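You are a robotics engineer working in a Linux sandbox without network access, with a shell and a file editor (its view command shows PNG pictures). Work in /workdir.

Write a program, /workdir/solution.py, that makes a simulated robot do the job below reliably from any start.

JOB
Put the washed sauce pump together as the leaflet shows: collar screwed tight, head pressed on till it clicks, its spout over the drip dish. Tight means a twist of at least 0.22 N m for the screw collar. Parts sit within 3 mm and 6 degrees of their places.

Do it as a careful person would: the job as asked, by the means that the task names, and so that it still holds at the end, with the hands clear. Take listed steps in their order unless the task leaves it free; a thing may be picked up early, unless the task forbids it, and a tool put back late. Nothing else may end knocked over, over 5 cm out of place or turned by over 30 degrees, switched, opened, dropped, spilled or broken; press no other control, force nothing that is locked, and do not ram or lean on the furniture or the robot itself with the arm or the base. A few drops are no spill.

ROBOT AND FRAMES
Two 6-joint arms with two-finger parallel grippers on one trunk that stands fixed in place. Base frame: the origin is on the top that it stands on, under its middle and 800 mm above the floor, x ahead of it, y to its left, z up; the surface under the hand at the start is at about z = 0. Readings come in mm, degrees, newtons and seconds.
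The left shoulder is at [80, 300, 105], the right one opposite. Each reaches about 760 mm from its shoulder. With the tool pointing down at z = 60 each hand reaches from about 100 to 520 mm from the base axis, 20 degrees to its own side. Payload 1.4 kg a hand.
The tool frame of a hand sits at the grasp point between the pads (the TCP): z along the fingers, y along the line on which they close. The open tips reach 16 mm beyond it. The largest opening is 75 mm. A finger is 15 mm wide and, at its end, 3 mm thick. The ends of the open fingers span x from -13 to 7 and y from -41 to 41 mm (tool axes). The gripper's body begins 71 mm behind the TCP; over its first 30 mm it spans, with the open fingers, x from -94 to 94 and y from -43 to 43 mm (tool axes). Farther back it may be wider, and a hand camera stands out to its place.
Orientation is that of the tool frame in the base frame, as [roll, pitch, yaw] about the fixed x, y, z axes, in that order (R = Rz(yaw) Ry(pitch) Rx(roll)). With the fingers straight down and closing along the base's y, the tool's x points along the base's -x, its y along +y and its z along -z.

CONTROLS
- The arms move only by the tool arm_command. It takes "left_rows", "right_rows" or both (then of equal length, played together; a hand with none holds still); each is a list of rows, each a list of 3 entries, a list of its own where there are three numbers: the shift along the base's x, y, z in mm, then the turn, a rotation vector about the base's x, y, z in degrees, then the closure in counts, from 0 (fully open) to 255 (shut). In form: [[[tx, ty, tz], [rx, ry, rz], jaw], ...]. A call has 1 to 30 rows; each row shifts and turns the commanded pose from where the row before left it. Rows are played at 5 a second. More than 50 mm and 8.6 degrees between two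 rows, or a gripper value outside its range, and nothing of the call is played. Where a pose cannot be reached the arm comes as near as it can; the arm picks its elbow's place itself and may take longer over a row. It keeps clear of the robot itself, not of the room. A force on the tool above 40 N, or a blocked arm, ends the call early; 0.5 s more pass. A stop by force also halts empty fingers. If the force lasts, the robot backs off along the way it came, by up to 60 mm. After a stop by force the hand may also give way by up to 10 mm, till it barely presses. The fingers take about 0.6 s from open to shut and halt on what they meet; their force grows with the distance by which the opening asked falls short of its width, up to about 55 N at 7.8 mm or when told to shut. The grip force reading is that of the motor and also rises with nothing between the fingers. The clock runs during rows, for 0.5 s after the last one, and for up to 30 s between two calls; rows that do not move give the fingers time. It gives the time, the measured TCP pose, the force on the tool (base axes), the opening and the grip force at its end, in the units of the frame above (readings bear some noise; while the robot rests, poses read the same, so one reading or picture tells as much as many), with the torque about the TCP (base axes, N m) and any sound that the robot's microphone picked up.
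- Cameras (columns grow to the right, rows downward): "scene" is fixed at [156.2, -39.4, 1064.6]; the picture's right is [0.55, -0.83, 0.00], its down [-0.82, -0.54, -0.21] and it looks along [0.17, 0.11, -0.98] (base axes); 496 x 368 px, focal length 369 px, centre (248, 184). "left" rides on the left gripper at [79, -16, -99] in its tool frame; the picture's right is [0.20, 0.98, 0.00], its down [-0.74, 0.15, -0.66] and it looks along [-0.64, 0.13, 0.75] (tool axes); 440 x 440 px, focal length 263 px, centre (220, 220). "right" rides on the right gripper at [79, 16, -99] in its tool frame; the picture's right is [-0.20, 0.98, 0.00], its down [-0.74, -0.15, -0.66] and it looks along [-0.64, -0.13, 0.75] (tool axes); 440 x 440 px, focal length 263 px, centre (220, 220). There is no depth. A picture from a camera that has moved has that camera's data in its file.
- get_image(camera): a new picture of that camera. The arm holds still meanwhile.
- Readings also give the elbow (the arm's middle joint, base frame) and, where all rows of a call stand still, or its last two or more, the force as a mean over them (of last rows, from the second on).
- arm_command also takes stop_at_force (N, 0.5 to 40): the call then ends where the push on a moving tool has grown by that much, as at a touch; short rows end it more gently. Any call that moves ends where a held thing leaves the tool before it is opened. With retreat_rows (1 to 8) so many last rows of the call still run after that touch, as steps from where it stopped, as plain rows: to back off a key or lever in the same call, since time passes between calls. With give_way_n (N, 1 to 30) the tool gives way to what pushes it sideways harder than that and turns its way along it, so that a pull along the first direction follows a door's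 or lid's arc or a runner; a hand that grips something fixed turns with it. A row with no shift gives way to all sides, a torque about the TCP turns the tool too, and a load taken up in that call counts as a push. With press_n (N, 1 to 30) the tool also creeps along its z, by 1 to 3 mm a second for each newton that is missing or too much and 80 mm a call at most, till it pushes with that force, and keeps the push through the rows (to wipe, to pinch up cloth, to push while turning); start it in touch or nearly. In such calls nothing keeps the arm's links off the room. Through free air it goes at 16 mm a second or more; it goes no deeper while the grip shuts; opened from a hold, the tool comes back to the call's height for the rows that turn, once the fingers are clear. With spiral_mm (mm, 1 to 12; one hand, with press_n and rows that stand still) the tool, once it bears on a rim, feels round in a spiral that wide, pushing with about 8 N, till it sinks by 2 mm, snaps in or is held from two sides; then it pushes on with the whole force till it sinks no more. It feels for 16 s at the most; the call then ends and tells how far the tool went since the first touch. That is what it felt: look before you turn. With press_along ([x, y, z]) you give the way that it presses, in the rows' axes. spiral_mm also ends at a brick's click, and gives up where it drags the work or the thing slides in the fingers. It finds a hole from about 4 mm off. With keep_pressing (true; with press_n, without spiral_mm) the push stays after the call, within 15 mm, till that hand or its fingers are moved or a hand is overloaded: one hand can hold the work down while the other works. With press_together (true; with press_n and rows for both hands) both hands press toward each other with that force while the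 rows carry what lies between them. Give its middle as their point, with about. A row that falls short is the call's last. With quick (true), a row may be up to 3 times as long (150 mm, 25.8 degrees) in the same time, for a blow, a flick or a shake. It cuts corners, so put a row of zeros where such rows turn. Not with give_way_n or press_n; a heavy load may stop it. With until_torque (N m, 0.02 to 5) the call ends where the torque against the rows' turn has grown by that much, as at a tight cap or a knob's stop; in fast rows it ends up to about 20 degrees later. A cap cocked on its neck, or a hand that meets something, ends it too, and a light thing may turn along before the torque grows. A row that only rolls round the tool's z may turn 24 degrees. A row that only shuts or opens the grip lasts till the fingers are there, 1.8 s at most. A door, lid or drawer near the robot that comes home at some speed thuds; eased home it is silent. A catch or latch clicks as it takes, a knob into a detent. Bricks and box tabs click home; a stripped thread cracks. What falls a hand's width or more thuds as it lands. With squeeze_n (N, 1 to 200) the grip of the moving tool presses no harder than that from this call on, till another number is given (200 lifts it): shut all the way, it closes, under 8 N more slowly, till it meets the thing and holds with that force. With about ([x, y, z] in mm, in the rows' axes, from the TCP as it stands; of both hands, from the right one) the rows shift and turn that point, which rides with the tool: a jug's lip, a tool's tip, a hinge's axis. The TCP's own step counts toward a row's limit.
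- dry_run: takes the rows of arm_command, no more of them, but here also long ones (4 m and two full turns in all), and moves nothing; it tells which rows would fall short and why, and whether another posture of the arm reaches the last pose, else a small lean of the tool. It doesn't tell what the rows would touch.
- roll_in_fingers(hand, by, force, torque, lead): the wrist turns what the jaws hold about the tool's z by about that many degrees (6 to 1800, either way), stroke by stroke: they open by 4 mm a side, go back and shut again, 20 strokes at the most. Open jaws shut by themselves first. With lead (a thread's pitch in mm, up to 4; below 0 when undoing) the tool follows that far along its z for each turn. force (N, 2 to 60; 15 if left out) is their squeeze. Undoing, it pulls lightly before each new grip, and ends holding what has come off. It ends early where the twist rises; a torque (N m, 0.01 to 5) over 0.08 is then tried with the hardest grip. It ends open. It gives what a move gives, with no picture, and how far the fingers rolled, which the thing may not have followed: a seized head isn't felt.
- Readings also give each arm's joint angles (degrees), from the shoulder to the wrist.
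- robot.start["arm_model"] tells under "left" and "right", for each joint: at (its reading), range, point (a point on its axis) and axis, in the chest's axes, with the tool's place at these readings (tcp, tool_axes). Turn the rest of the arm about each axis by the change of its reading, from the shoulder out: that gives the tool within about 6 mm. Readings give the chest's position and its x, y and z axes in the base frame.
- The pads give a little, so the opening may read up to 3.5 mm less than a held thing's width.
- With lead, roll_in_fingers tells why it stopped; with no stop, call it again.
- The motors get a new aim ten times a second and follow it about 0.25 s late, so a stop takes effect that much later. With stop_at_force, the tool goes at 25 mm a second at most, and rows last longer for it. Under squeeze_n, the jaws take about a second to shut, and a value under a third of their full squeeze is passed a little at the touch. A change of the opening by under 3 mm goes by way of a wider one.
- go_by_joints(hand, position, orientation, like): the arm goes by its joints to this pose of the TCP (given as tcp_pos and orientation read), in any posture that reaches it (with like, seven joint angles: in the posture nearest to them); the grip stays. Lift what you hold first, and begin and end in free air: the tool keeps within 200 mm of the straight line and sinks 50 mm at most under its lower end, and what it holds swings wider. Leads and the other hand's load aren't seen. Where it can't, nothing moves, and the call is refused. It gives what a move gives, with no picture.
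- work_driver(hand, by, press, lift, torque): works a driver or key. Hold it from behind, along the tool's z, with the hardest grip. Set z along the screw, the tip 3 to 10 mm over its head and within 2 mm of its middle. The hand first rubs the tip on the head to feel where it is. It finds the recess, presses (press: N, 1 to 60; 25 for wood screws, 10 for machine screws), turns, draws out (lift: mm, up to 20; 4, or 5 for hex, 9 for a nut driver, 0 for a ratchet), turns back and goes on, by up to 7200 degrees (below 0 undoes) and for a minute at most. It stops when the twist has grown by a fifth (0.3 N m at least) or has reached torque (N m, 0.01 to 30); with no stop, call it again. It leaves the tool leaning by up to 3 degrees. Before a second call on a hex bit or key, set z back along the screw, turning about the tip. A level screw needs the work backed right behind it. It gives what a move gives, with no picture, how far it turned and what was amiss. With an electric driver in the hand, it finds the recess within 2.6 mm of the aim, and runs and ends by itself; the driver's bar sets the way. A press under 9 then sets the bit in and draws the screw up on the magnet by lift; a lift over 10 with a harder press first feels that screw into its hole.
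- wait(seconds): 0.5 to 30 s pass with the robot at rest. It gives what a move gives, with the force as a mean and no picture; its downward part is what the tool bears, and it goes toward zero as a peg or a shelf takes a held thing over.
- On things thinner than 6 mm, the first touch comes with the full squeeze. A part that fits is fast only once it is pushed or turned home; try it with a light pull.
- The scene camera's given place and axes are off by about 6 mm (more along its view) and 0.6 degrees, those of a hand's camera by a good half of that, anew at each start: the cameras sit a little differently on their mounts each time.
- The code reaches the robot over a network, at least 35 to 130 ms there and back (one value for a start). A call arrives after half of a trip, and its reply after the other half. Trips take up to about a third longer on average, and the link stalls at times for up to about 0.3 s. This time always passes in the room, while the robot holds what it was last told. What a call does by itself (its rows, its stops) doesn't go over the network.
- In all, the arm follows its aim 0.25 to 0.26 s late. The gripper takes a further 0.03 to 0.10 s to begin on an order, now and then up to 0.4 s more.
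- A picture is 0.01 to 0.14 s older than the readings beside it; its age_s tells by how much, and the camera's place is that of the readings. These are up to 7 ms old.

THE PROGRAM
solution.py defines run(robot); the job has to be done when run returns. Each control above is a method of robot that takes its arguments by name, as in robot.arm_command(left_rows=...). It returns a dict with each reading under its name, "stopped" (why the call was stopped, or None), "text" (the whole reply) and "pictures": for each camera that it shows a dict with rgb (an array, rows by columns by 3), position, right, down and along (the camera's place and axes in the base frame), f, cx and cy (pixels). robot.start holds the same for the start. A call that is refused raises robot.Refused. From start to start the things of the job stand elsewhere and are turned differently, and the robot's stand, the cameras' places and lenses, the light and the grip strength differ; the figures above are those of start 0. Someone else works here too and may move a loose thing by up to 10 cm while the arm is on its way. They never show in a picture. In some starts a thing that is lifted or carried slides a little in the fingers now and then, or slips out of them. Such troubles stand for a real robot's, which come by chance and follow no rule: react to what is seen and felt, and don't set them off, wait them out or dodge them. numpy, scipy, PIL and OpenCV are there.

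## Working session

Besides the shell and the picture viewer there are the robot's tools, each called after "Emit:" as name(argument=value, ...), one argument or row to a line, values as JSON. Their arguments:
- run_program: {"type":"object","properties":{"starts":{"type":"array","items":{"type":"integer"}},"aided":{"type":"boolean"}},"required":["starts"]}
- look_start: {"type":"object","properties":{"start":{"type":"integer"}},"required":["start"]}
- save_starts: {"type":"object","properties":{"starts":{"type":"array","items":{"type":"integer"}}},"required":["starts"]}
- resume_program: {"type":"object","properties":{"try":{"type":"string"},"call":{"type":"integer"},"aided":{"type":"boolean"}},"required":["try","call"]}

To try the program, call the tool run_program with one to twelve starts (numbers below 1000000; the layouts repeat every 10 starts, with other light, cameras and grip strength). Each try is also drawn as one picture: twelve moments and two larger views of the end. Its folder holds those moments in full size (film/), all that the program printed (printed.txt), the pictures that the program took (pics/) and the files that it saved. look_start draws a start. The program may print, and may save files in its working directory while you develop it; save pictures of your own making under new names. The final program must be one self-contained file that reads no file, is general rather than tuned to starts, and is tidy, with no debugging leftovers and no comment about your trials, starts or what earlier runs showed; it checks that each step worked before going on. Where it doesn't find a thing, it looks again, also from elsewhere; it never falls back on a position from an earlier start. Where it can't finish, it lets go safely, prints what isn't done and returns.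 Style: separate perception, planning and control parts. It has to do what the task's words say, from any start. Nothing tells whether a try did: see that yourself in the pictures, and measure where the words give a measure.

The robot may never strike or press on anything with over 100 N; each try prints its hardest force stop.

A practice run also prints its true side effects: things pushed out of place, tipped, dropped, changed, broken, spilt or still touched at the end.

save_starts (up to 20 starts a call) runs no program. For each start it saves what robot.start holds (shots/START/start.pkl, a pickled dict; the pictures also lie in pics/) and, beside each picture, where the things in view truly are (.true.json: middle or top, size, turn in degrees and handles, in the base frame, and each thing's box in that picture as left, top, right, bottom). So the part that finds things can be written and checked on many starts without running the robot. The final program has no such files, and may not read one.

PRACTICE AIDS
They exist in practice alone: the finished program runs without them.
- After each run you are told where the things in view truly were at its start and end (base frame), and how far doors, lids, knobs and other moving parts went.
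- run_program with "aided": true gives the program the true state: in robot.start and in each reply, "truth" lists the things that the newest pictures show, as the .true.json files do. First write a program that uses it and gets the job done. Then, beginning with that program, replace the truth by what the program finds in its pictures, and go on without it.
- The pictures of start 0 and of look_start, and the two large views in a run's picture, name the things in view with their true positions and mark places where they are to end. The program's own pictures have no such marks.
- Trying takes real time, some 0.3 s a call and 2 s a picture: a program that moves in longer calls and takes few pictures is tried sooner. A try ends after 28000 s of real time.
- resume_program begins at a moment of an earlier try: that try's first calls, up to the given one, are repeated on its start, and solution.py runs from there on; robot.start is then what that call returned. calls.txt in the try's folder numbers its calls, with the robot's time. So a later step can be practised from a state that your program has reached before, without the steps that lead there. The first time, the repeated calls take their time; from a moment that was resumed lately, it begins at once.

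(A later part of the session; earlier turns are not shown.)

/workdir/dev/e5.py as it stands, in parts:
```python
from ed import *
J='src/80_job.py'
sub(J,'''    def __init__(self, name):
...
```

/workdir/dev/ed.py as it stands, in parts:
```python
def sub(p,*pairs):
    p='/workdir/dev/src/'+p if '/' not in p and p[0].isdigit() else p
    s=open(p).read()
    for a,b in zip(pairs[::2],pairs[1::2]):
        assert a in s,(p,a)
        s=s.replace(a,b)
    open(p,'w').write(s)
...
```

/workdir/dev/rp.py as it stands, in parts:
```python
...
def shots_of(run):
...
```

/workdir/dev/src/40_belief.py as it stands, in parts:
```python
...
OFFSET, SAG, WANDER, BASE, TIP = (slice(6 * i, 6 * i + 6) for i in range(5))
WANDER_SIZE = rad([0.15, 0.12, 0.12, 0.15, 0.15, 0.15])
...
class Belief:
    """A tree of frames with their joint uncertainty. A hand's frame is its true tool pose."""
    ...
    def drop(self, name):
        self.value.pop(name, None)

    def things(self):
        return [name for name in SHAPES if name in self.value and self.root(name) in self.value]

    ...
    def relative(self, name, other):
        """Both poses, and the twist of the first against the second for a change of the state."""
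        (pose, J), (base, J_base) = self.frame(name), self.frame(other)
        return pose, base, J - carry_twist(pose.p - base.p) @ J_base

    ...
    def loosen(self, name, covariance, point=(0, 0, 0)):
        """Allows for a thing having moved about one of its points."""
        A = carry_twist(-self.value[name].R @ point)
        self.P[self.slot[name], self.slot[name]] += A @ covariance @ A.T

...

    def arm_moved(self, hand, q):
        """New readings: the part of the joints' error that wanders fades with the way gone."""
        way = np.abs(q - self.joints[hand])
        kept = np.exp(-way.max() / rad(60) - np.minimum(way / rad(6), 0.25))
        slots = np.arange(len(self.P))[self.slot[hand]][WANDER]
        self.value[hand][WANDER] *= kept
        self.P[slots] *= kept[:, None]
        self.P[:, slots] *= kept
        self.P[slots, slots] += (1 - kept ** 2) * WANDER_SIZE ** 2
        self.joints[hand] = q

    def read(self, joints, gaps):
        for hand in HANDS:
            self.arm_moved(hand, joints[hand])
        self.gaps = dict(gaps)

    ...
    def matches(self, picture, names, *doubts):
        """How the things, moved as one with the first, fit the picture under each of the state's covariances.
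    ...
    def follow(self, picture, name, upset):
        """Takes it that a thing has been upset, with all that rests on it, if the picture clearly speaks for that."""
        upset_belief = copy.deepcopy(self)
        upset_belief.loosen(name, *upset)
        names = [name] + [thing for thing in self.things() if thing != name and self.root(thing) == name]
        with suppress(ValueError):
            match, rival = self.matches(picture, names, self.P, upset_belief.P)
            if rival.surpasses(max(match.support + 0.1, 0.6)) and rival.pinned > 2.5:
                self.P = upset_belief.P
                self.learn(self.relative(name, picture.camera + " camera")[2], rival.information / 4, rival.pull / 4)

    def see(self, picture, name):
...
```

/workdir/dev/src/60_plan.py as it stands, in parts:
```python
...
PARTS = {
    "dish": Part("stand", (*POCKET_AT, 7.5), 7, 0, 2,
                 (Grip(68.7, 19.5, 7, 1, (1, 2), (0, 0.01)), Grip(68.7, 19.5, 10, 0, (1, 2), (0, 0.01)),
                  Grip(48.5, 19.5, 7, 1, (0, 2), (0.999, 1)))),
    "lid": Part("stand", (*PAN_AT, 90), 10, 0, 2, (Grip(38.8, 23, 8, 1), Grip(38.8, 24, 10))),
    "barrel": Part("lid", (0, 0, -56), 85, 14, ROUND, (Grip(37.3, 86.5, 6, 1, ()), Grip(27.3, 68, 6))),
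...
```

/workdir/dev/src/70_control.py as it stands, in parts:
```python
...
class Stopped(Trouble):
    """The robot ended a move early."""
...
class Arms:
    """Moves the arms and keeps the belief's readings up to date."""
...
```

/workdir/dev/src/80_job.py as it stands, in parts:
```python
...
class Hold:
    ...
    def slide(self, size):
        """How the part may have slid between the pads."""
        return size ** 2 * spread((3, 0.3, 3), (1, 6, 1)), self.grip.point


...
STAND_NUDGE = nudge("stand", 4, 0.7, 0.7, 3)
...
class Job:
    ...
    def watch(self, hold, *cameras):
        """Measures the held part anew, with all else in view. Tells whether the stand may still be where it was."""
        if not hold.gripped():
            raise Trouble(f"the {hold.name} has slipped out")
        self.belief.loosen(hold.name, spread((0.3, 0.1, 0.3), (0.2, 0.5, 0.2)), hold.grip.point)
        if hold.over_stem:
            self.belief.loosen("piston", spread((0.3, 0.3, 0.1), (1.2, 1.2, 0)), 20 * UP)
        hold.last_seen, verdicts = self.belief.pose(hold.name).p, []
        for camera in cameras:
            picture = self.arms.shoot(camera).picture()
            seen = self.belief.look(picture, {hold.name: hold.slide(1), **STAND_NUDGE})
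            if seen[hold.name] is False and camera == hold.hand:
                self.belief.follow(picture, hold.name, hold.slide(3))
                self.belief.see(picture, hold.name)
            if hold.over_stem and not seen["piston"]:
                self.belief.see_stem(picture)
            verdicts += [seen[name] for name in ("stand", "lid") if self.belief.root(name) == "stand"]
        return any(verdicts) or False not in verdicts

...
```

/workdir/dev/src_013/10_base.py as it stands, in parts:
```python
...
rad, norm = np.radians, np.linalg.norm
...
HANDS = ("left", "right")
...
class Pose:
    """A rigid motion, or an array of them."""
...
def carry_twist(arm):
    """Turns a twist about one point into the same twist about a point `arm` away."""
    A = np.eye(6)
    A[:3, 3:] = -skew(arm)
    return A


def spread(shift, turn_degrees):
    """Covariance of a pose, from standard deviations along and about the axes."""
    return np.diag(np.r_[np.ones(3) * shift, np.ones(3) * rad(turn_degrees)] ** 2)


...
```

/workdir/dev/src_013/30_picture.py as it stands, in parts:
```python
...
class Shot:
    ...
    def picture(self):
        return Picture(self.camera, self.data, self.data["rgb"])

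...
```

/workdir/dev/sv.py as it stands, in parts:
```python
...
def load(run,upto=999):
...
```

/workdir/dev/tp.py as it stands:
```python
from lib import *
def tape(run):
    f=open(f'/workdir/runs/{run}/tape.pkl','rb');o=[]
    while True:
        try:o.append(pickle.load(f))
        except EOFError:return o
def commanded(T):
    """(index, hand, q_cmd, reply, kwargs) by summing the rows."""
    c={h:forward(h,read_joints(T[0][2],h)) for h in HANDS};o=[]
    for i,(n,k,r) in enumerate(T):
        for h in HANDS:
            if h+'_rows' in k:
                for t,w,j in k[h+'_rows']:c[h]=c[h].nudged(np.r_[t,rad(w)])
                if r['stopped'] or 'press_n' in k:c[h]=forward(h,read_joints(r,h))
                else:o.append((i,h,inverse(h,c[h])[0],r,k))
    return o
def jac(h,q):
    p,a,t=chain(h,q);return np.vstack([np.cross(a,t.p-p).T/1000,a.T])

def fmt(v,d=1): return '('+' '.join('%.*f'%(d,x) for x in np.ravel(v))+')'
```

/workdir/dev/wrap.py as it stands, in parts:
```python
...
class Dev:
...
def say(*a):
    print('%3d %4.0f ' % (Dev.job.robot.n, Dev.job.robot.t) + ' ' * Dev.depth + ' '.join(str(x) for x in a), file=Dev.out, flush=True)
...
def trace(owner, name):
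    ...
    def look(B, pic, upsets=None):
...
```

```bash
cd /workdir/dev; cat > t_obs.py <<'EOF'
import sys,re,copy
from rp import *
def state(run,part):
    d=pickle.load(open(f'/workdir/runs/{run}/state_{part}.pkl','rb'));B=Belief(d['belief']['joints'],Pose());vars(B).update(d['belief'])
    B.value={k:Pose(*v) if isinstance(v,tuple) else v for k,v in B.value.items()};return B,d['n']
for run in sys.argv[1:]:
    S={s.n:s for s in shots_of(run)};tr=open(f'/workdir/runs/{run}/trace.txt').read().split('\n');o=[]
    for part in PARTS:
        try: B,n0=state(run,part)
        except FileNotFoundError: continue
        l=[l for l in tr if '-> post_observer' in l and ' '+part+'@' in l and 'scene' not in l]
        if not l: continue
        n=int(l[0].split()[0])+2;s=S[n];B.drop(part);B.read(s.joints,s.gaps);pic=s.picture();B.loosen('stand',spread(.3,.15))
        names=['stand']+[t for t in B.things() if t!='stand'];P2=B.P.copy();w=np.arange(len(P2))[B.slot[s.camera]][WANDER];P2[w,w]+=(2.5*WANDER_SIZE)**2
        m=B.matches(pic,names,B.P,P2)
        if not m: continue
        pose,cam,J=B.relative('stand',s.camera+' camera');A=carry_twist(pose.R@(0,32,110));C=A@J@B.P@J.T@A.T;t=A@m[1].twist
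        a=copy.deepcopy(B).look(pic)['stand']
        o.append('%s %.1f/%.1f s%.2f>%.2f %s'%(part[:3],norm(t[:3]),np.sqrt(np.trace(C[:3,:3])),m[0].support,m[1].support,'%.2f'%a.support if a else a))
    print(run[-2:],' | '.join(o))
EOF
python3 t_obs.py 013_start4{1,2,3,4} > /tmp/o1 & python3 t_obs.py 013_start4{5,6,7,8,9} > /tmp/o2; wait; cat /tmp/o1 /tmp/o2
```

```text
41 dis 3.4/2.3 s0.72>0.70 0.63 | lid 1.2/2.1 s0.60>0.60 False | bar 0.4/2.4 s0.79>0.79 None | bal 0.4/2.0 s0.76>0.76 0.72 | spr 1.8/2.3 s0.82>0.81 0.90 | pis 1.3/2.6 s0.80>0.80 0.64 | col 0.8/1.9 s0.76>0.76 None | hea 2.2/2.5 s0.77>0.76 None
42 dis 2.0/2.7 s0.61>0.62 0.56 | lid 2.7/2.3 s0.46>0.45 False | bar 1.5/2.4 s0.85>0.84 0.82 | bal 2.3/2.5 s0.74>0.73 0.78 | spr 0.3/1.7 s0.76>0.77 0.78 | pis 1.0/2.6 s0.85>0.85 0.91 | col 0.7/2.4 s0.74>0.73 None | hea 1.6/2.6 s0.68>0.69 0.82
43 dis 0.6/2.8 s0.70>0.69 0.67 | lid 1.5/2.2 s0.64>0.62 0.56 | bar 1.1/2.5 s0.84>0.84 0.76 | bal 1.2/2.4 s0.80>0.80 0.82 | spr 0.3/2.5 s0.81>0.81 None | pis 0.8/2.6 s0.87>0.87 0.92 | col 0.5/2.4 s0.79>0.80 None | hea 0.3/2.8 s0.70>0.70 None
44 dis 1.7/2.2 s0.72>0.73 0.73 | lid 0.4/1.9 s0.60>0.60 0.56 | bar 2.4/2.1 s0.85>0.84 0.84 | bal 1.3/2.6 s0.81>0.81 0.84 | spr 0.9/2.6 s0.81>0.81 0.98 | pis 1.4/2.4 s0.76>0.74 0.87 | col 1.1/2.2 s0.79>0.81 0.72 | hea 0.7/2.2 s0.74>0.75 False
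45 dis 1.4/3.1 s0.68>0.68 0.65 | lid 2.4/2.8 s0.78>0.78 0.68 | bar 1.4/2.8 s0.82>0.82 None | bal 1.2/2.5 s0.78>0.78 None | spr 0.9/2.3 s0.78>0.79 0.80 | pis 1.7/2.8 s0.80>0.82 None | col 0.9/2.6 s0.78>0.77 None | hea 6.3/3.0 s0.33>0.42 None
46 dis 1.2/2.8 s0.63>0.64 0.65 | lid 1.1/2.6 s0.73>0.73 0.63 | bar 1.4/2.2 s0.81>0.81 0.74 | bal 3.2/1.9 s0.74>0.73 0.94 | spr 1.0/2.6 s0.81>0.82 0.71 | pis 0.7/2.4 s0.84>0.84 0.70 | col 0.3/2.2 s0.79>0.79 None
47 dis 2.0/2.2 s0.70>0.70 0.75 | lid 3.4/2.7 s0.54>0.55 0.59 | bar 1.3/2.9 s0.83>0.83 0.82 | bal 0.7/1.1 s0.84>0.84 0.83 | spr 0.6/1.9 s0.85>0.85 0.81 | pis 1.4/2.3 s0.79>0.79 0.77 | col 3.7/2.6 s0.75>0.79 None | hea 2.1/2.8 s0.77>0.78 0.85
48 lid 9.2/2.5 s0.26>0.57 False | bar 1.3/2.2 s0.82>0.83 0.81 | bal 3.5/1.9 s0.70>0.71 0.77 | spr 0.8/2.8 s0.86>0.87 0.90 | pis 1.2/2.7 s0.81>0.81 0.71 | col 1.1/2.4 s0.72>0.72 None | hea 2.4/2.7 s0.92>0.92 None
49 dis 1.4/2.7 s0.66>0.67 0.67 | lid 2.9/2.2 s0.68>0.69 0.75 | bar 1.8/2.4 s0.86>0.86 0.76 | spr 1.8/2.8 s0.84>0.84 0.86 | pis 1.5/2.2 s0.74>0.75 0.77 | hea 2.3/3.0 s0.80>0.80 False
```

```bash
cd /workdir/dev; cat > e7.py <<'EOF'
from ed import *
sub('src/40_belief.py','''        """Takes it that a thing has been upset, with all that rests on it, if the picture clearly speaks for that."""
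        upset_belief = copy.deepcopy(self)
        upset_belief.loosen(name, *upset)
''','''        """Takes it that a thing has been upset, with all that rests on it, if the picture clearly speaks for that.

        Where the stand seems to have moved, the camera's arm may as well be further off than thought.
        """
        upset_belief = copy.deepcopy(self)
        upset_belief.loosen(name, *upset)
        if name == "stand" and picture.camera in HANDS:
            slots = self.wander_slots(picture.camera)
            upset_belief.P[slots, slots] += (2.5 * WANDER_SIZE) ** 2
''',
'''    def arm_moved(self''','''    def wander_slots(self, hand):
        return np.arange(len(self.P))[self.slot[hand]][WANDER]

    def arm_moved(self''',
'''        slots = np.arange(len(self.P))[self.slot[hand]][WANDER]
        self.value''','''        slots = self.wander_slots(hand)
        self.value''')
sub('src/80_job.py','{hold.name: hold.slide(1), **STAND_NUDGE}','{**STAND_NUDGE, hold.name: hold.slide(1)}')
EOF
python3 e7.py; cat > x_drop.py <<'EOF'

_travel, _run = Arms.travel, Job.run
def _r(job):
    Dev.rng = np.random.default_rng(int(abs(job.robot.start['pictures']['scene']['position'][0]) * 1000 + abs(job.robot.start['right_tcp_pos'][2]) * 10))
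    Dev.drop = {n for n, p in dict(dish=.7, lid=.6, collar=.7, head=.8, barrel=.12, spring=.12, piston=.12).items() if Dev.rng.random() < p}
    say('DROPS', Dev.drop); _run(job)
def _t(A, hand, *a, **k):
    hold = Dev.job.hold
    if hold and hold.hand == hand and hold.name in Dev.drop:
        Dev.drop.remove(hold.name)
        def play(hand, postures, openings=None):
            del A.play
            n = int(Dev.rng.integers(0, 8)); op = [0] * n + [hold.grip.width + 10] * 3 + [0] * 4
            A.play(hand, np.vstack([postures] + [postures[-1:]] * 15)[:len(op)], op)
            raise Stopped('dev drop: the held thing left the tool')
        A.play = play
    _travel(A, hand, *a, **k)
Arms.travel, Job.run = _t, _r
EOF
sh build.sh 0; python3 fake.py 3; sh build.sh 0 x_drop.py
```

```text
3 t 530 pics 112 calls 285 cpu 30
```

Emit:
run_program(
  starts=[50,51,52,53,54,55,56,57,58,59],
  aided=true,
)

```text
start 50: the program ran to its end; ended at 1071 s after 463 calls; force stops 0; side effects: none; picture: runs/016_start50/film.png
truly, at the start (base frame, mm): sauce pump stand middle [314.0, -145.0, 97.0], turned -97.0 degrees; pump lid middle [509.0, 227.0, 68.0], turned 60.0 degrees; pump barrel middle [524.0, -59.0, 63.0], turned -173.0 degrees; return spring middle [398.0, 302.0, 68.0], turned -128.0 degrees; piston middle [470.0, -85.0, 86.0], turned -155.0 degrees; drip dish middle [284.0, 197.0, 64.0], turned 83.0 degrees; screw collar middle [283.0, 19.0, 63.0], turned 178.0 degrees; pump head middle [370.0, 205.0, 80.0], turned 0.0 degrees; bun bottom middle [421.0, -317.0, 28.0]; dial middle [340.0, 400.0, 96.0], turned to 0.0 degrees (shut 0.0, open 355.0); bun bottom middle [318.0, -318.0, 28.0]; kitchen timer middle [340.0, 400.0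, 65.0], turned -65.0 degrees; pump drying board middle [392.0, 140.0, 66.0], turned -90.0 degrees; tomato slice middle [445.0, -430.0, 22.0]; tongs middle [557.0, 389.0, 63.0], turned -2.0 degrees; tomato slice middle [310.0, -444.0, 22.0]
truly, at the end (base frame, mm): sauce pump stand middle [314.0, -145.0, 97.0], turned -97.0 degrees; pump lid middle [345.0, -151.0, 152.0], turned -98.0 degrees; piston middle [345.0, -153.0, 179.0], turned 171.0 degrees; drip dish middle [263.0, -138.0, 65.0], turned 83.0 degrees; screw collar middle [345.0, -152.0, 165.0], turned 161.0 degrees; pump head middle [312.0, -150.0, 217.0], turned -99.0 degrees; tomato slice middle [310.0, -444.0, 22.0]; bun bottom middle [318.0, -318.0, 28.0]; dial middle [340.0, 400.0, 96.0], turned to 0.0 degrees (shut 0.0, open 355.0); bamboo board middle [376.0, -480.0, 10.0], turned -85.0 degrees; lettuce leaf middle [337.0, -546.0, 21.0], its own corners [[312.0, -495.0, 19.0], [286.0, -579.0, 21.0], [377.0, -574.0, 27.0], [376.0, -499.0, 23.0]], 100% lying open; lettuce leaf middle [338.0, -551.0, 25.0], its own corners [[297.0, -515.0, 23.0], [289.0, -568.0, 23.0], [372.0, -599.0, 38.0], [371.0, -513.0, 26.0]], 100% lying open; bun bottom middle [421.0, -317.0, 28.0]; tomato slice middle [445.0, -430.0, 22.0]; kitchen timer middle [340.0, 400.0, 65.0], turned -65.0 degrees; bun top middle [341.0, -663.0, 31.0]
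truly, parts that move: dial turns from 0 (shut) to 355 (open) degrees: 0 at the start, 0 to 0 on the way, 0 at the end

start 51: the program ran to its end; ended at 2916 s after 1286 calls; force stops 0; side effects: none; picture: runs/016_start51/film.png
truly, at the start (base frame, mm): sauce pump stand middle [233.0, -108.0, 96.0], turned 24.0 degrees; pump lid middle [403.0, 266.0, 69.0], turned 68.0 degrees; pump barrel middle [366.0, -30.0, 92.0], turned -47.0 degrees; valve ball middle [302.0, 101.0, 61.0], turned -164.0 degrees; return spring middle [255.0, 365.0, 68.0], turned 106.0 degrees; piston middle [427.0, 24.0, 86.0], turned -86.0 degrees; drip dish middle [202.0, 252.0, 64.0], turned -89.0 degrees; screw collar middle [179.0, 85.0, 64.0], turned 17.0 degrees; pump head middle [270.0, 257.0, 80.0], turned 1.0 degrees; bun bottom middle [321.0, -267.0, 28.0]; tomato slice middle [345.0, -380.0, 22.0]; pump drying board middle [293.0, 193.0, 66.0], turned -89.0 degrees; tongs middle [457.0, 439.0, 63.0], turned -2.0 degrees; bun bottom middle [218.0, -268.0, 28.0]; part-fried beef patty middle [597.0, -278.0, 68.0]; bamboo board middle [276.0, -430.0, 10.0], turned -85.0 degrees
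truly, at the end (base frame, mm): sauce pump stand middle [233.0, -108.0, 96.0], turned 24.0 degrees; pump lid middle [220.0, -83.0, 153.0], turned 24.0 degrees; piston middle [226.0, -85.0, 180.0], turned -126.0 degrees; drip dish middle [255.0, -155.0, 62.0], turned 24.0 degrees; screw collar middle [224.0, -83.0, 180.0], turned -42.0 degrees; pump head middle [270.0, 257.0, 80.0], turned 0.0 degrees; tomato slice middle [210.0, -394.0, 22.0]; bamboo board middle [276.0, -430.0, 10.0], turned -85.0 degrees; tomato slice middle [345.0, -380.0, 22.0]; lettuce leaf middle [238.0, -501.0, 25.0], its own corners [[197.0, -465.0, 23.0], [189.0, -518.0, 23.0], [272.0, -549.0, 38.0], [271.0, -463.0, 26.0]], 100% lying open; lettuce leaf middle [237.0, -496.0, 21.0], its own corners [[212.0, -445.0, 19.0], [186.0, -529.0, 21.0], [277.0, -524.0, 27.0], [276.0, -449.0, 23.0]], 100% lying open; bun bottom middle [218.0, -268.0, 28.0]; dial middle [240.0, 450.0, 96.0], turned to 0.0 degrees (shut 0.0, open 355.0); bun top middle [241.0, -613.0, 31.0]; pump drying board middle [293.0, 193.0, 66.0], turned -90.0 degrees; kitchen timer middle [240.0, 450.0, 65.0], turned -65.0 degrees
truly, parts that move: drip tray slides from 0 (shut) to 85 (open) mm: 0 at the start, 0 to 0 on the way, 0 at the end; dial turns from 0 (shut) to 355 (open) degrees: 0 at the start, 0 to 0 on the way, 0 at the end
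Stopped: the collar does not screw down. Not done: screw the collar tight, fit the head, turn the spout over the dish.

start 52: the program ran to its end; ended at 1868 s after 945 calls; force stops 1, the hardest at 40 N; side effects: none; picture: runs/016_start52/film.png
truly, at the start (base frame, mm): sauce pump stand middle [340.0, -124.0, 98.0], turned -128.0 degrees; pump lid middle [410.0, 195.0, 69.0], turned -90.0 degrees; pump barrel middle [517.0, 109.0, 92.0], turned -21.0 degrees; return spring middle [321.0, 75.0, 74.0], turned -168.0 degrees; piston middle [460.0, 85.0, 92.0], turned -33.0 degrees; drip dish middle [244.0, 276.0, 63.0], turned 100.0 degrees; screw collar middle [228.0, 66.0, 64.0], turned 145.0 degrees; pump head middle [320.0, 205.0, 80.0], turned 0.0 degrees; bun bottom middle [371.0, -317.0, 28.0]; tongs middle [507.0, 389.0, 63.0], turned -2.0 degrees; dial middle [290.0, 400.0, 96.0], turned to 0.0 degrees (shut 0.0, open 355.0); kitchen timer middle [290.0, 400.0, 65.0], turned -65.0 degrees; bun bottom middle [268.0, -318.0, 28.0]; tomato slice middle [395.0, -430.0, 22.0]; pump drying board middle [342.0, 140.0, 66.0], turned -90.0 degrees; tomato slice middle [260.0, -444.0, 22.0]
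truly, at the end (base frame, mm): sauce pump stand middle [341.0, -125.0, 98.0], turned -128.0 degrees; pump lid middle [365.0, -147.0, 153.0], turned -128.0 degrees; pump barrel middle [365.0, -144.0, 126.0], turned 7.0 degrees; piston middle [367.0, -144.0, 180.0], turned -23.0 degrees; drip dish middle [300.0, -94.0, 68.0], turned -128.0 degrees; screw collar middle [384.0, -100.0, 164.0], turned 70.0 degrees; pump head middle [321.0, 202.0, 80.0], turned 1.0 degrees; bun bottom middle [268.0, -318.0, 28.0]; bun bottom middle [371.0, -317.0, 28.0]; bamboo board middle [326.0, -480.0, 10.0], turned -85.0 degrees; tomato slice middle [395.0, -430.0, 22.0]; dial middle [290.0, 400.0, 96.0], turned to 0.0 degrees (shut 0.0, open 355.0); lettuce leaf middle [287.0, -546.0, 21.0], its own corners [[262.0, -495.0, 19.0], [236.0, -579.0, 21.0], [327.0, -574.0, 27.0], [326.0, -499.0, 23.0]], 100% lying open; lettuce leaf middle [288.0, -551.0, 25.0], its own corners [[247.0, -515.0, 23.0], [239.0, -568.0, 23.0], [322.0, -599.0, 38.0], [321.0, -513.0, 26.0]], 100% lying open; kitchen timer middle [290.0, 400.0, 65.0], turned -65.0 degrees; bun top middle [291.0, -663.0, 31.0]
truly, parts that move: dial turns from 0 (shut) to 355 (open) degrees: 0 at the start, 0 to 0 on the way, 0 at the end; drip tray slides from 0 (shut) to 85 (open) mm: 0 at the start, 0 to 0 on the way, 0 at the end
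Stopped: the collar is not where it was. Not done: fit the collar, screw the collar tight, fit the head, turn the spout over the dish.

start 53: the program ran to its end; ended at 1164 s after 491 calls; force stops 0; side effects: none; picture: runs/016_start53/film.png
truly, at the start (base frame, mm): sauce pump stand middle [355.0, -119.0, 98.0], turned -25.0 degrees; pump lid middle [456.0, 228.0, 68.0], turned -107.0 degrees; pump barrel middle [433.0, 106.0, 98.0], turned 75.0 degrees; valve ball middle [269.0, 38.0, 61.0], turned 54.0 degrees; return spring middle [269.0, 78.0, 74.0], turned 25.0 degrees; piston middle [494.0, -11.0, 86.0], turned -76.0 degrees; drip dish middle [269.0, 268.0, 64.0], turned 73.0 degrees; screw collar middle [365.0, 118.0, 64.0], turned -2.0 degrees; pump head middle [329.0, 222.0, 80.0], turned -6.0 degrees; bun bottom middle [371.0, -317.0, 28.0]; tongs middle [507.0, 389.0, 63.0], turned -2.0 degrees; dial middle [290.0, 400.0, 96.0], turned to 0.0 degrees (shut 0.0, open 355.0); kitchen timer middle [290.0, 400.0, 65.0], turned -65.0 degrees; bun bottom middle [268.0, -318.0, 28.0]; pump drying board middle [344.0, 155.0, 66.0], turned -96.0 degrees; tomato slice middle [395.0, -430.0, 22.0]
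truly, at the end (base frame, mm): sauce pump stand middle [355.0, -119.0, 98.0], turned -25.0 degrees; pump lid middle [368.0, -91.0, 154.0], turned 155.0 degrees; piston middle [369.0, -91.0, 180.0], turned -78.0 degrees; drip dish middle [335.0, -165.0, 66.0], turned -24.0 degrees; screw collar middle [368.0, -91.0, 166.0], turned 22.0 degrees; pump head middle [355.0, -121.0, 218.0], turned -24.0 degrees; bun bottom middle [268.0, -318.0, 28.0]; bun bottom middle [371.0, -317.0, 28.0]; bamboo board middle [326.0, -480.0, 10.0], turned -85.0 degrees; tomato slice middle [395.0, -430.0, 22.0]; lettuce leaf middle [287.0, -546.0, 21.0], its own corners [[262.0, -495.0, 19.0], [236.0, -579.0, 21.0], [327.0, -574.0, 27.0], [326.0, -499.0, 23.0]], 100% lying open; dial middle [290.0, 400.0, 96.0], turned to 0.0 degrees (shut 0.0, open 355.0); lettuce leaf middle [288.0, -551.0, 25.0], its own corners [[247.0, -515.0, 23.0], [239.0, -568.0, 23.0], [322.0, -599.0, 38.0], [321.0, -513.0, 26.0]], 100% lying open; kitchen timer middle [290.0, 400.0, 65.0], turned -65.0 degrees; bun top middle [291.0, -663.0, 31.0]; pump drying board middle [344.0, 155.0, 66.0], turned -96.0 degrees
truly, parts that move: dial turns from 0 (shut) to 355 (open) degrees: 0 at the start, 0 to 0 on the way, 0 at the end; drip tray slides from 0 (shut) to 85 (open) mm: 0 at the start, 0 to 0 on the way, 0 at the end

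start 54: the program ran to its end; ended at 1004 s after 435 calls; force stops 0; side effects: none; picture: runs/016_start54/film.png
truly, at the start (base frame, mm): sauce pump stand middle [313.0, -106.0, 98.0], turned 174.0 degrees; pump lid middle [453.0, 203.0, 69.0], turned -92.0 degrees; pump barrel middle [551.0, -20.0, 92.0], turned -71.0 degrees; valve ball middle [378.0, 217.0, 61.0], turned -59.0 degrees; return spring middle [337.0, 128.0, 74.0], turned 172.0 degrees; piston middle [572.0, 33.0, 86.0], turned 144.0 degrees; drip dish middle [266.0, 186.0, 64.0], turned -99.0 degrees; screw collar middle [282.0, 55.0, 64.0], turned 126.0 degrees; pump head middle [312.0, 297.0, 62.0], turned -78.0 degrees; bun bottom middle [421.0, -317.0, 28.0]; dial middle [340.0, 400.0, 96.0], turned to 0.0 degrees (shut 0.0, open 355.0); bun bottom middle [318.0, -318.0, 28.0]; kitchen timer middle [340.0, 400.0, 65.0], turned -65.0 degrees; pump drying board middle [383.0, 150.0, 66.0], turned -92.0 degrees; tomato slice middle [445.0, -430.0, 22.0]; tongs middle [557.0, 389.0, 63.0], turned -2.0 degrees
truly, at the end (base frame, mm): sauce pump stand middle [313.0, -106.0, 98.0], turned 174.0 degrees; pump lid middle [311.0, -139.0, 153.0], turned 173.0 degrees; piston middle [312.0, -139.0, 180.0], turned 93.0 degrees; drip dish middle [317.0, -56.0, 67.0], turned 174.0 degrees; screw collar middle [311.0, -139.0, 166.0], turned 154.0 degrees; pump head middle [318.0, -107.0, 219.0], turned 171.0 degrees; tomato slice middle [310.0, -444.0, 22.0]; bun bottom middle [318.0, -318.0, 28.0]; bamboo board middle [376.0, -480.0, 10.0], turned -85.0 degrees; lettuce leaf middle [337.0, -546.0, 21.0], its own corners [[312.0, -495.0, 19.0], [286.0, -579.0, 21.0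], [377.0, -574.0, 27.0], [376.0, -499.0, 23.0]], 100% lying open; bun bottom middle [421.0, -317.0, 28.0]; dial middle [340.0, 400.0, 96.0], turned to 0.0 degrees (shut 0.0, open 355.0); lettuce leaf middle [338.0, -551.0, 25.0], its own corners [[297.0, -515.0, 23.0], [289.0, -568.0, 23.0], [372.0, -599.0, 38.0], [371.0, -513.0, 26.0]], 100% lying open; tomato slice middle [445.0, -430.0, 22.0]; kitchen timer middle [340.0, 400.0, 65.0], turned -65.0 degrees; bun top middle [341.0, -663.0, 31.0]
truly, parts that move: dial turns from 0 (shut) to 355 (open) degrees: 0 at the start, 0 to 0 on the way, 0 at the end

start 55: the program ran to its end; ended at 1055 s after 461 calls; force stops 0; side effects: none; picture: runs/016_start55/film.png
truly, at the start (base frame, mm): sauce pump stand middle [325.0, -211.0, 96.0], turned -27.0 degrees; pump lid middle [410.0, 145.0, 69.0], turned -90.0 degrees; pump barrel middle [496.0, -133.0, 92.0], turned -111.0 degrees; valve ball middle [263.0, -67.0, 55.0], turned 144.0 degrees; return spring middle [354.0, 255.0, 68.0], turned 176.0 degrees; piston middle [509.0, -68.0, 86.0], turned 45.0 degrees; drip dish middle [271.0, 264.0, 58.0], turned 4.0 degrees; screw collar middle [232.0, 60.0, 64.0], turned -91.0 degrees; pump head middle [283.0, 149.0, 68.0], turned 100.0 degrees; bun bottom middle [371.0, -367.0, 28.0]; dial middle [290.0, 350.0, 96.0], turned to 0.0 degrees (shut 0.0, open 355.0); tongs middle [507.0, 339.0, 63.0], turned -2.0 degrees; kitchen timer middle [290.0, 350.0, 65.0], turned -65.0 degrees; bun bottom middle [268.0, -368.0, 28.0]; tomato slice middle [395.0, -480.0, 22.0]; pump drying board middle [342.0, 90.0, 66.0], turned -90.0 degrees
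truly, at the end (base frame, mm): sauce pump stand middle [325.0, -212.0, 96.0], turned -27.0 degrees; pump lid middle [340.0, -187.0, 153.0], turned 153.0 degrees; piston middle [340.0, -191.0, 180.0], turned 66.0 degrees; drip dish middle [303.0, -256.0, 62.0], turned -26.0 degrees; screw collar middle [340.0, -188.0, 166.0], turned -156.0 degrees; pump head middle [325.0, -223.0, 215.0], turned -25.0 degrees; bun bottom middle [268.0, -368.0, 28.0]; tomato slice middle [260.0, -494.0, 22.0]; bun bottom middle [371.0, -367.0, 28.0]; dial middle [290.0, 350.0, 96.0], turned to 0.0 degrees (shut 0.0, open 355.0); tomato slice middle [395.0, -480.0, 22.0]; bamboo board middle [326.0, -530.0, 10.0], turned -85.0 degrees; kitchen timer middle [290.0, 350.0, 65.0], turned -65.0 degrees; lettuce leaf middle [287.0, -596.0, 21.0], its own corners [[262.0, -545.0, 19.0], [236.0, -629.0, 21.0], [327.0, -624.0, 27.0], [326.0, -549.0, 23.0]], 100% lying open; lettuce leaf middle [288.0, -601.0, 25.0], its own corners [[247.0, -565.0, 23.0], [239.0, -618.0, 23.0], [322.0, -649.0, 38.0], [321.0, -563.0, 26.0]], 100% lying open; tongs middle [507.0, 339.0, 63.0], turned -2.0 degrees
truly, parts that move: dial turns from 0 (shut) to 355 (open) degrees: 0 at the start, 0 to 0 on the way, 0 at the end; drip tray slides from 0 (shut) to 85 (open) mm: 0 at the start, 0 to 0 on the way, 0 at the end

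start 56: the program ran to its end; ended at 1220 s after 509 calls; force stops 0; side effects: none; picture: runs/016_start56/film.png
truly, at the start (base frame, mm): sauce pump stand middle [252.0, -130.0, 98.0], turned -90.0 degrees; pump lid middle [360.0, 145.0, 69.0], turned -90.0 degrees; pump barrel middle [437.0, -91.0, 92.0], turned 108.0 degrees; valve ball middle [317.0, -47.0, 55.0], turned 139.0 degrees; return spring middle [184.0, 97.0, 74.0], turned -106.0 degrees; piston middle [475.0, 17.0, 86.0], turned 68.0 degrees; drip dish middle [199.0, 231.0, 62.0], turned -12.0 degrees; screw collar middle [204.0, 15.0, 64.0], turned -90.0 degrees; pump head middle [270.0, 155.0, 80.0], turned 0.0 degrees; tongs middle [457.0, 339.0, 63.0], turned -2.0 degrees; bun bottom middle [321.0, -367.0, 28.0]; dial middle [240.0, 350.0, 96.0], turned to 0.0 degrees (shut 0.0, open 355.0); kitchen timer middle [240.0, 350.0, 65.0], turned -65.0 degrees; tomato slice middle [345.0, -480.0, 22.0]; part-fried beef patty middle [597.0, -378.0, 68.0]; pump drying board middle [292.0, 90.0, 66.0], turned -90.0 degrees
truly, at the end (base frame, mm): sauce pump stand middle [251.0, -130.0, 98.0], turned -90.0 degrees; pump lid middle [283.0, -130.0, 154.0], turned -90.0 degrees; piston middle [283.0, -131.0, 180.0], turned 95.0 degrees; drip dish middle [200.0, -130.0, 66.0], turned 91.0 degrees; screw collar middle [283.0, -130.0, 166.0], turned -93.0 degrees; pump head middle [250.0, -130.0, 219.0], turned -92.0 degrees; bun bottom middle [218.0, -368.0, 28.0]; bun bottom middle [321.0, -367.0, 28.0]; tomato slice middle [210.0, -494.0, 22.0]; tomato slice middle [345.0, -480.0, 22.0]; dial middle [240.0, 350.0, 96.0], turned to 0.0 degrees (shut 0.0, open 355.0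); bamboo board middle [276.0, -530.0, 10.0], turned -85.0 degrees; kitchen timer middle [240.0, 350.0, 65.0], turned -65.0 degrees; lettuce leaf middle [237.0, -596.0, 21.0], its own corners [[212.0, -545.0, 19.0], [186.0, -629.0, 21.0], [277.0, -624.0, 27.0], [276.0, -549.0, 23.0]], 100% lying open; lettuce leaf middle [238.0, -601.0, 25.0], its own corners [[197.0, -565.0, 23.0], [189.0, -618.0, 23.0], [272.0, -649.0, 38.0], [271.0, -563.0, 26.0]], 100% lying open; tongs middle [457.0, 339.0, 63.0], turned -2.0 degrees
truly, parts that move: dial turns from 0 (shut) to 355 (open) degrees: 0 at the start, 0 to 0 on the way, 0 at the end; drip tray slides from 0 (shut) to 85 (open) mm: 0 at the start, 0 to 0 on the way, 0 at the end

start 57: the program ran to its end; ended at 1933 s after 958 calls; force stops 0; side effects: none; picture: runs/016_start57/film.png
truly, at the start (base frame, mm): sauce pump stand middle [340.0, -168.0, 98.0], turned -142.0 degrees; pump lid middle [408.0, 141.0, 69.0], turned -90.0 degrees; pump barrel middle [461.0, -13.0, 98.0], turned 67.0 degrees; valve ball middle [346.0, 34.0, 61.0], turned 29.0 degrees; return spring middle [226.0, -19.0, 74.0], turned 152.0 degrees; piston middle [523.0, 143.0, 86.0], turned 1.0 degrees; drip dish middle [244.0, 232.0, 61.0], turned 8.0 degrees; screw collar middle [241.0, 106.0, 64.0], turned 162.0 degrees; pump head middle [318.0, 151.0, 80.0], turned 0.0 degrees; bun bottom middle [371.0, -367.0, 28.0]; dial middle [290.0, 350.0, 96.0], turned to 0.0 degrees (shut 0.0, open 355.0); tongs middle [507.0, 339.0, 63.0], turned -2.0 degrees; kitchen timer middle [290.0, 350.0, 65.0], turned -65.0 degrees; bun bottom middle [268.0, -368.0, 28.0]; tomato slice middle [395.0, -480.0, 22.0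]; pump drying board middle [340.0, 86.0, 66.0], turned -90.0 degrees
truly, at the end (base frame, mm): sauce pump stand middle [340.0, -168.0, 98.0], turned -142.0 degrees; pump lid middle [359.0, -196.0, 153.0], turned -142.0 degrees; pump barrel middle [360.0, -195.0, 127.0], turned 106.0 degrees; piston middle [359.0, -199.0, 180.0], turned -44.0 degrees; drip dish middle [308.0, -129.0, 67.0], turned 38.0 degrees; screw collar middle [359.0, -200.0, 180.0], turned 142.0 degrees; pump head middle [318.0, 151.0, 80.0], turned 0.0 degrees; bun bottom middle [268.0, -368.0, 28.0]; dial middle [290.0, 350.0, 96.0], turned to 0.0 degrees (shut 0.0, open 355.0); bun bottom middle [371.0, -367.0, 28.0]; tomato slice middle [395.0, -480.0, 22.0]; bamboo board middle [326.0, -530.0, 10.0], turned -85.0 degrees; kitchen timer middle [290.0, 350.0, 65.0], turned -65.0 degrees; lettuce leaf middle [287.0, -596.0, 21.0], its own corners [[262.0, -545.0, 19.0], [236.0, -629.0, 21.0], [327.0, -624.0, 27.0], [326.0, -549.0, 23.0]], 100% lying open; lettuce leaf middle [288.0, -601.0, 25.0], its own corners [[247.0, -565.0, 23.0], [239.0, -618.0, 23.0], [322.0, -649.0, 38.0], [321.0, -563.0, 26.0]], 100% lying open; tongs middle [507.0, 339.0, 63.0], turned -2.0 degrees
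truly, parts that move: dial turns from 0 (shut) to 355 (open) degrees: 0 at the start, 0 to 0 on the way, 0 at the end; drip tray slides from 0 (shut) to 85 (open) mm: 0 at the start, 0 to 0 on the way, 0 at the end
Stopped: the collar does not sit right. Not done: fit the collar, screw the collar tight, fit the head, turn the spout over the dish.

start 58: the program ran to its end; ended at 688 s after 323 calls; force stops 0; side effects: none; picture: runs/016_start58/film.png
truly, at the start (base frame, mm): sauce pump stand middle [255.0, -137.0, 98.0], turned -88.0 degrees; pump lid middle [377.0, 163.0, 69.0], turned -151.0 degrees; pump barrel middle [438.0, -104.0, 92.0], turned 124.0 degrees; valve ball middle [194.0, -44.0, 55.0], turned -140.0 degrees; return spring middle [265.0, 278.0, 68.0], turned 178.0 degrees; piston middle [458.0, -32.0, 86.0], turned 66.0 degrees; drip dish middle [202.0, 150.0, 64.0], turned -90.0 degrees; screw collar middle [194.0, 254.0, 58.0], turned 56.0 degrees; pump head middle [270.0, 155.0, 80.0], turned 0.0 degrees; tongs middle [457.0, 339.0, 63.0], turned -2.0 degrees; bun bottom middle [321.0, -367.0, 28.0]; dial middle [240.0, 350.0, 96.0], turned to 0.0 degrees (shut 0.0, open 355.0); kitchen timer middle [240.0, 350.0, 65.0], turned -65.0 degrees; tomato slice middle [345.0, -480.0, 22.0]; part-fried beef patty middle [597.0, -378.0, 68.0]; pump drying board middle [292.0, 90.0, 66.0], turned -90.0 degrees
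truly, at the end (base frame, mm): sauce pump stand middle [255.0, -137.0, 98.0], turned -88.0 degrees; pump lid middle [287.0, -137.0, 154.0], turned -88.0 degrees; piston middle [287.0, -137.0, 180.0], turned 39.0 degrees; drip dish middle [203.0, -139.0, 66.0], turned -88.0 degrees; screw collar middle [287.0, -137.0, 166.0], turned -43.0 degrees; pump head middle [254.0, -137.0, 217.0], turned -89.0 degrees; bun bottom middle [218.0, -368.0, 28.0]; bun bottom middle [321.0, -367.0, 28.0]; dial middle [240.0, 350.0, 96.0], turned to 0.0 degrees (shut 0.0, open 355.0); tomato slice middle [210.0, -494.0, 22.0]; tomato slice middle [345.0, -480.0, 22.0]; bamboo board middle [276.0, -530.0, 10.0], turned -85.0 degrees; kitchen timer middle [240.0, 350.0, 65.0], turned -65.0 degrees; lettuce leaf middle [237.0, -596.0, 21.0], its own corners [[212.0, -545.0, 19.0], [186.0, -629.0, 21.0], [277.0, -624.0, 27.0], [276.0, -549.0, 23.0]], 100% lying open; lettuce leaf middle [238.0, -601.0, 25.0], its own corners [[197.0, -565.0, 23.0], [189.0, -618.0, 23.0], [272.0, -649.0, 38.0], [271.0, -563.0, 26.0]], 100% lying open; tongs middle [457.0, 339.0, 63.0], turned -2.0 degrees
truly, parts that move: dial turns from 0 (shut) to 355 (open) degrees: 0 at the start, 0 to 0 on the way, 0 at the end; drip tray slides from 0 (shut) to 85 (open) mm: 0 at the start, 0 to 0 on the way, 0 at the end

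start 59: the program ran to its end; ended at 1215 s after 513 calls; force stops 0; side effects: none; picture: runs/016_start59/film.png
truly, at the start (base frame, mm): sauce pump stand middle [232.0, -123.0, 98.0], turned -94.0 degrees; pump lid middle [360.0, 145.0, 69.0], turned -90.0 degrees; pump barrel middle [416.0, -14.0, 98.0], turned 42.0 degrees; return spring middle [256.0, 67.0, 74.0], turned 153.0 degrees; piston middle [342.0, 43.0, 92.0], turned 129.0 degrees; drip dish middle [205.0, 188.0, 64.0], turned -91.0 degrees; screw collar middle [171.0, 13.0, 64.0], turned -48.0 degrees; pump head middle [270.0, 155.0, 80.0], turned 0.0 degrees; tongs middle [457.0, 339.0, 63.0], turned -2.0 degrees; bun bottom middle [321.0, -367.0, 28.0]; dial middle [240.0, 350.0, 96.0], turned to 0.0 degrees (shut 0.0, open 355.0); kitchen timer middle [240.0, 350.0, 65.0], turned -65.0 degrees; tomato slice middle [345.0, -480.0, 22.0]; bun bottom middle [218.0, -368.0, 28.0]; part-fried beef patty middle [597.0, -378.0, 68.0]; pump drying board middle [292.0, 90.0, 66.0], turned -90.0 degrees
truly, at the end (base frame, mm): sauce pump stand middle [232.0, -123.0, 98.0], turned -94.0 degrees; pump lid middle [263.0, -125.0, 154.0], turned -95.0 degrees; piston middle [263.0, -126.0, 180.0], turned 113.0 degrees; drip dish middle [181.0, -118.0, 66.0], turned 87.0 degrees; screw collar middle [263.0, -125.0, 166.0], turned 0.0 degrees; pump head middle [230.0, -124.0, 218.0], turned -94.0 degrees; bun bottom middle [218.0, -368.0, 28.0]; bun bottom middle [321.0, -367.0, 28.0]; dial middle [240.0, 350.0, 96.0], turned to 0.0 degrees (shut 0.0, open 355.0); tomato slice middle [210.0, -494.0, 22.0]; tomato slice middle [345.0, -480.0, 22.0]; bamboo board middle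 [276.0, -530.0, 10.0], turned -85.0 degrees; kitchen timer middle [240.0, 350.0, 65.0], turned -65.0 degrees; lettuce leaf middle [237.0, -596.0, 21.0], its own corners [[212.0, -545.0, 19.0], [186.0, -629.0, 21.0], [277.0, -624.0, 27.0], [276.0, -549.0, 23.0]], 100% lying open; lettuce leaf middle [238.0, -601.0, 25.0], its own corners [[197.0, -565.0, 23.0], [189.0, -618.0, 23.0], [272.0, -649.0, 38.0], [271.0, -563.0, 26.0]], 100% lying open; tongs middle [457.0, 339.0, 63.0], turned -2.0 degrees
truly, parts that move: dial turns from 0 (shut) to 355 (open) degrees: 0 at the start, 0 to 0 on the way, 0 at the end; drip tray slides from 0 (shut) to 85 (open) mm: 0 at the start, 0 to 0 on the way, 0 at the end
```

```bash
cd /workdir/dev; python3 sm.py 016_start5{0,1,2,3,4,5,6,7,8,9} | cut -c1-900; grep -h DROPS ../runs/016_start5*/trace.txt | cut -c10-
```

```text
start50 |dish@43 L12-30 [NoWay the right camera has no] |lid@69 L11-43 [Stopped dev drop: the held thing] search |lid@98 L9-50 |barr@126 R10-70 |ball@152 R13-24 |spri@175 L14-43 |pist@199 R14-30 |coll@227 R13-30 [Stopped dev drop: the held thing] search |coll@255 L13-50 sinkF3.6 |screw@283 tigT |head@352 L14-50 [Stopped dev drop: the held thing] search |head@383 R5-35 [NoWay the head cannot be put] |head@415 L15-10S R15-30 |aim_s@461 END 1071s 298MB
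start51 |dish@41 L11-0S R14-30 |lid@87 L14-24 |barr@115 R14-36 |ball@141 R13-24 |spri@165 L15-30 thud@175 [Stopped dev drop: the held thing] search |spri@254 L665 |pist@280 R15-30 [Lost the piston is not where] inspect |pist@315 |coll@315 L14-30 [Stopped dev drop: the held thing] search |coll@341 L1-150 F9@377 sinkF6.7 R15-30 sinkF6.3 |screw@411 [Trouble the collar does not screw] |screw@537 [Trouble the collar does not screw] |screw@662 [Trouble the collar does not screw] |screw@787 [Trouble the collar does not screw] |screw@912 [Trouble the collar does not screw] |screw@1037 [Trouble the collar does not screw] |screw@1162 [Trouble the collar does not screw] END 2916s 300MB
start52 |dish@43 L14-10S [Stopped dev drop: the held thing] search |dish@70 L13-10S R14-30 sinkF8.6 sinkF7.8 sinkF8.8 sinkF8.6 R15-0 |lid@186 L13-43 |barr@216 R13-50 F9@226 |ball@245 R13-24 |spri@268 R15-24 sinkF67.6 |pist@306 R14-36 |coll@334 R14-30 thud@344 [Stopped dev drop: the held thing] search |coll@362 R13-30 sinkF6.1 L14-50 sinkF6.6 L13-50 sinkF51.8 sinkF6.3 R14-30 F10@478 F11@480 sinkF50.5 F10@492 F9@493 F11@494 sinkF6.2 [Trouble the collar does not sit] |coll@502 L12-50 sinkF9.1 R13-36 F9@554 sinkF5.7 L11-50 sinkF6.9 R12-43 sinkF6.4 [Trouble the collar does not sit] |coll@623 L12-50 sinkF7.3 R12-43 F9@673 F11@674 sinkF51.4 F9@683 F9@684 F14@685 F13@686 F15@687 sinkF49.1 F9@688 F11@694 F12@695 F12@696 F14@697 F18@698 F18@699 F18@700 sinkF46.0 F13@701 F15@704 F16@707 F17@708 F17@709 F17@710 F20@711 F20@712 F20@713 sinkF42.6 F18@714 F17@717 F20@720 F18@721 F20@722 F20@723 F24@724
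start53 |dish@41 L16-10S [Stopped -13 is not a number] |dish@52 [NoWay the dish cannot be put] |dish@62 R14-30 |lid@90 L14-36 thud@100 [Stopped dev drop: the held thing] search |lid@118 L9-36 |barr@146 R14-43 |ball@174 R13-24 thud@197 |spri@198 R15-30 |pist@223 L14-43 |coll@250 R14-30 |screw@276 tigT |head@346 R14-50 [Stopped dev drop: the held thing] search |head@377 L9-100 [Lost the head is not where] search |head@399 L9-80 [Lost the head is not where] search |head@422 R4-35 sinkF11.9 sinkF12.2 |aim_s@489 END 1164s 314MB
DROPS {'lid', 'collar', 'head'}
DROPS {'head', 'collar', 'spring'}
DROPS {'dish', 'collar', 'head'}
DROPS {'lid', 'head', 'dish'}
DROPS {'head', 'lid', 'collar'}
DROPS {'lid', 'head', 'collar'}
DROPS {'dish', 'head'}
DROPS {'head', 'collar'}
DROPS set()
DROPS {'collar', 'head', 'dish'}Traceback (most recent call last):
  File "/workdir/dev/sm.py", line 19, in <module>
    if max(F)>9 and 'head' not in o[-1]+''.join(o[-6:]): x='F%d@%s'%(max(F),w[0])
                                  ~^^^^
IndexError: list index out of range
```

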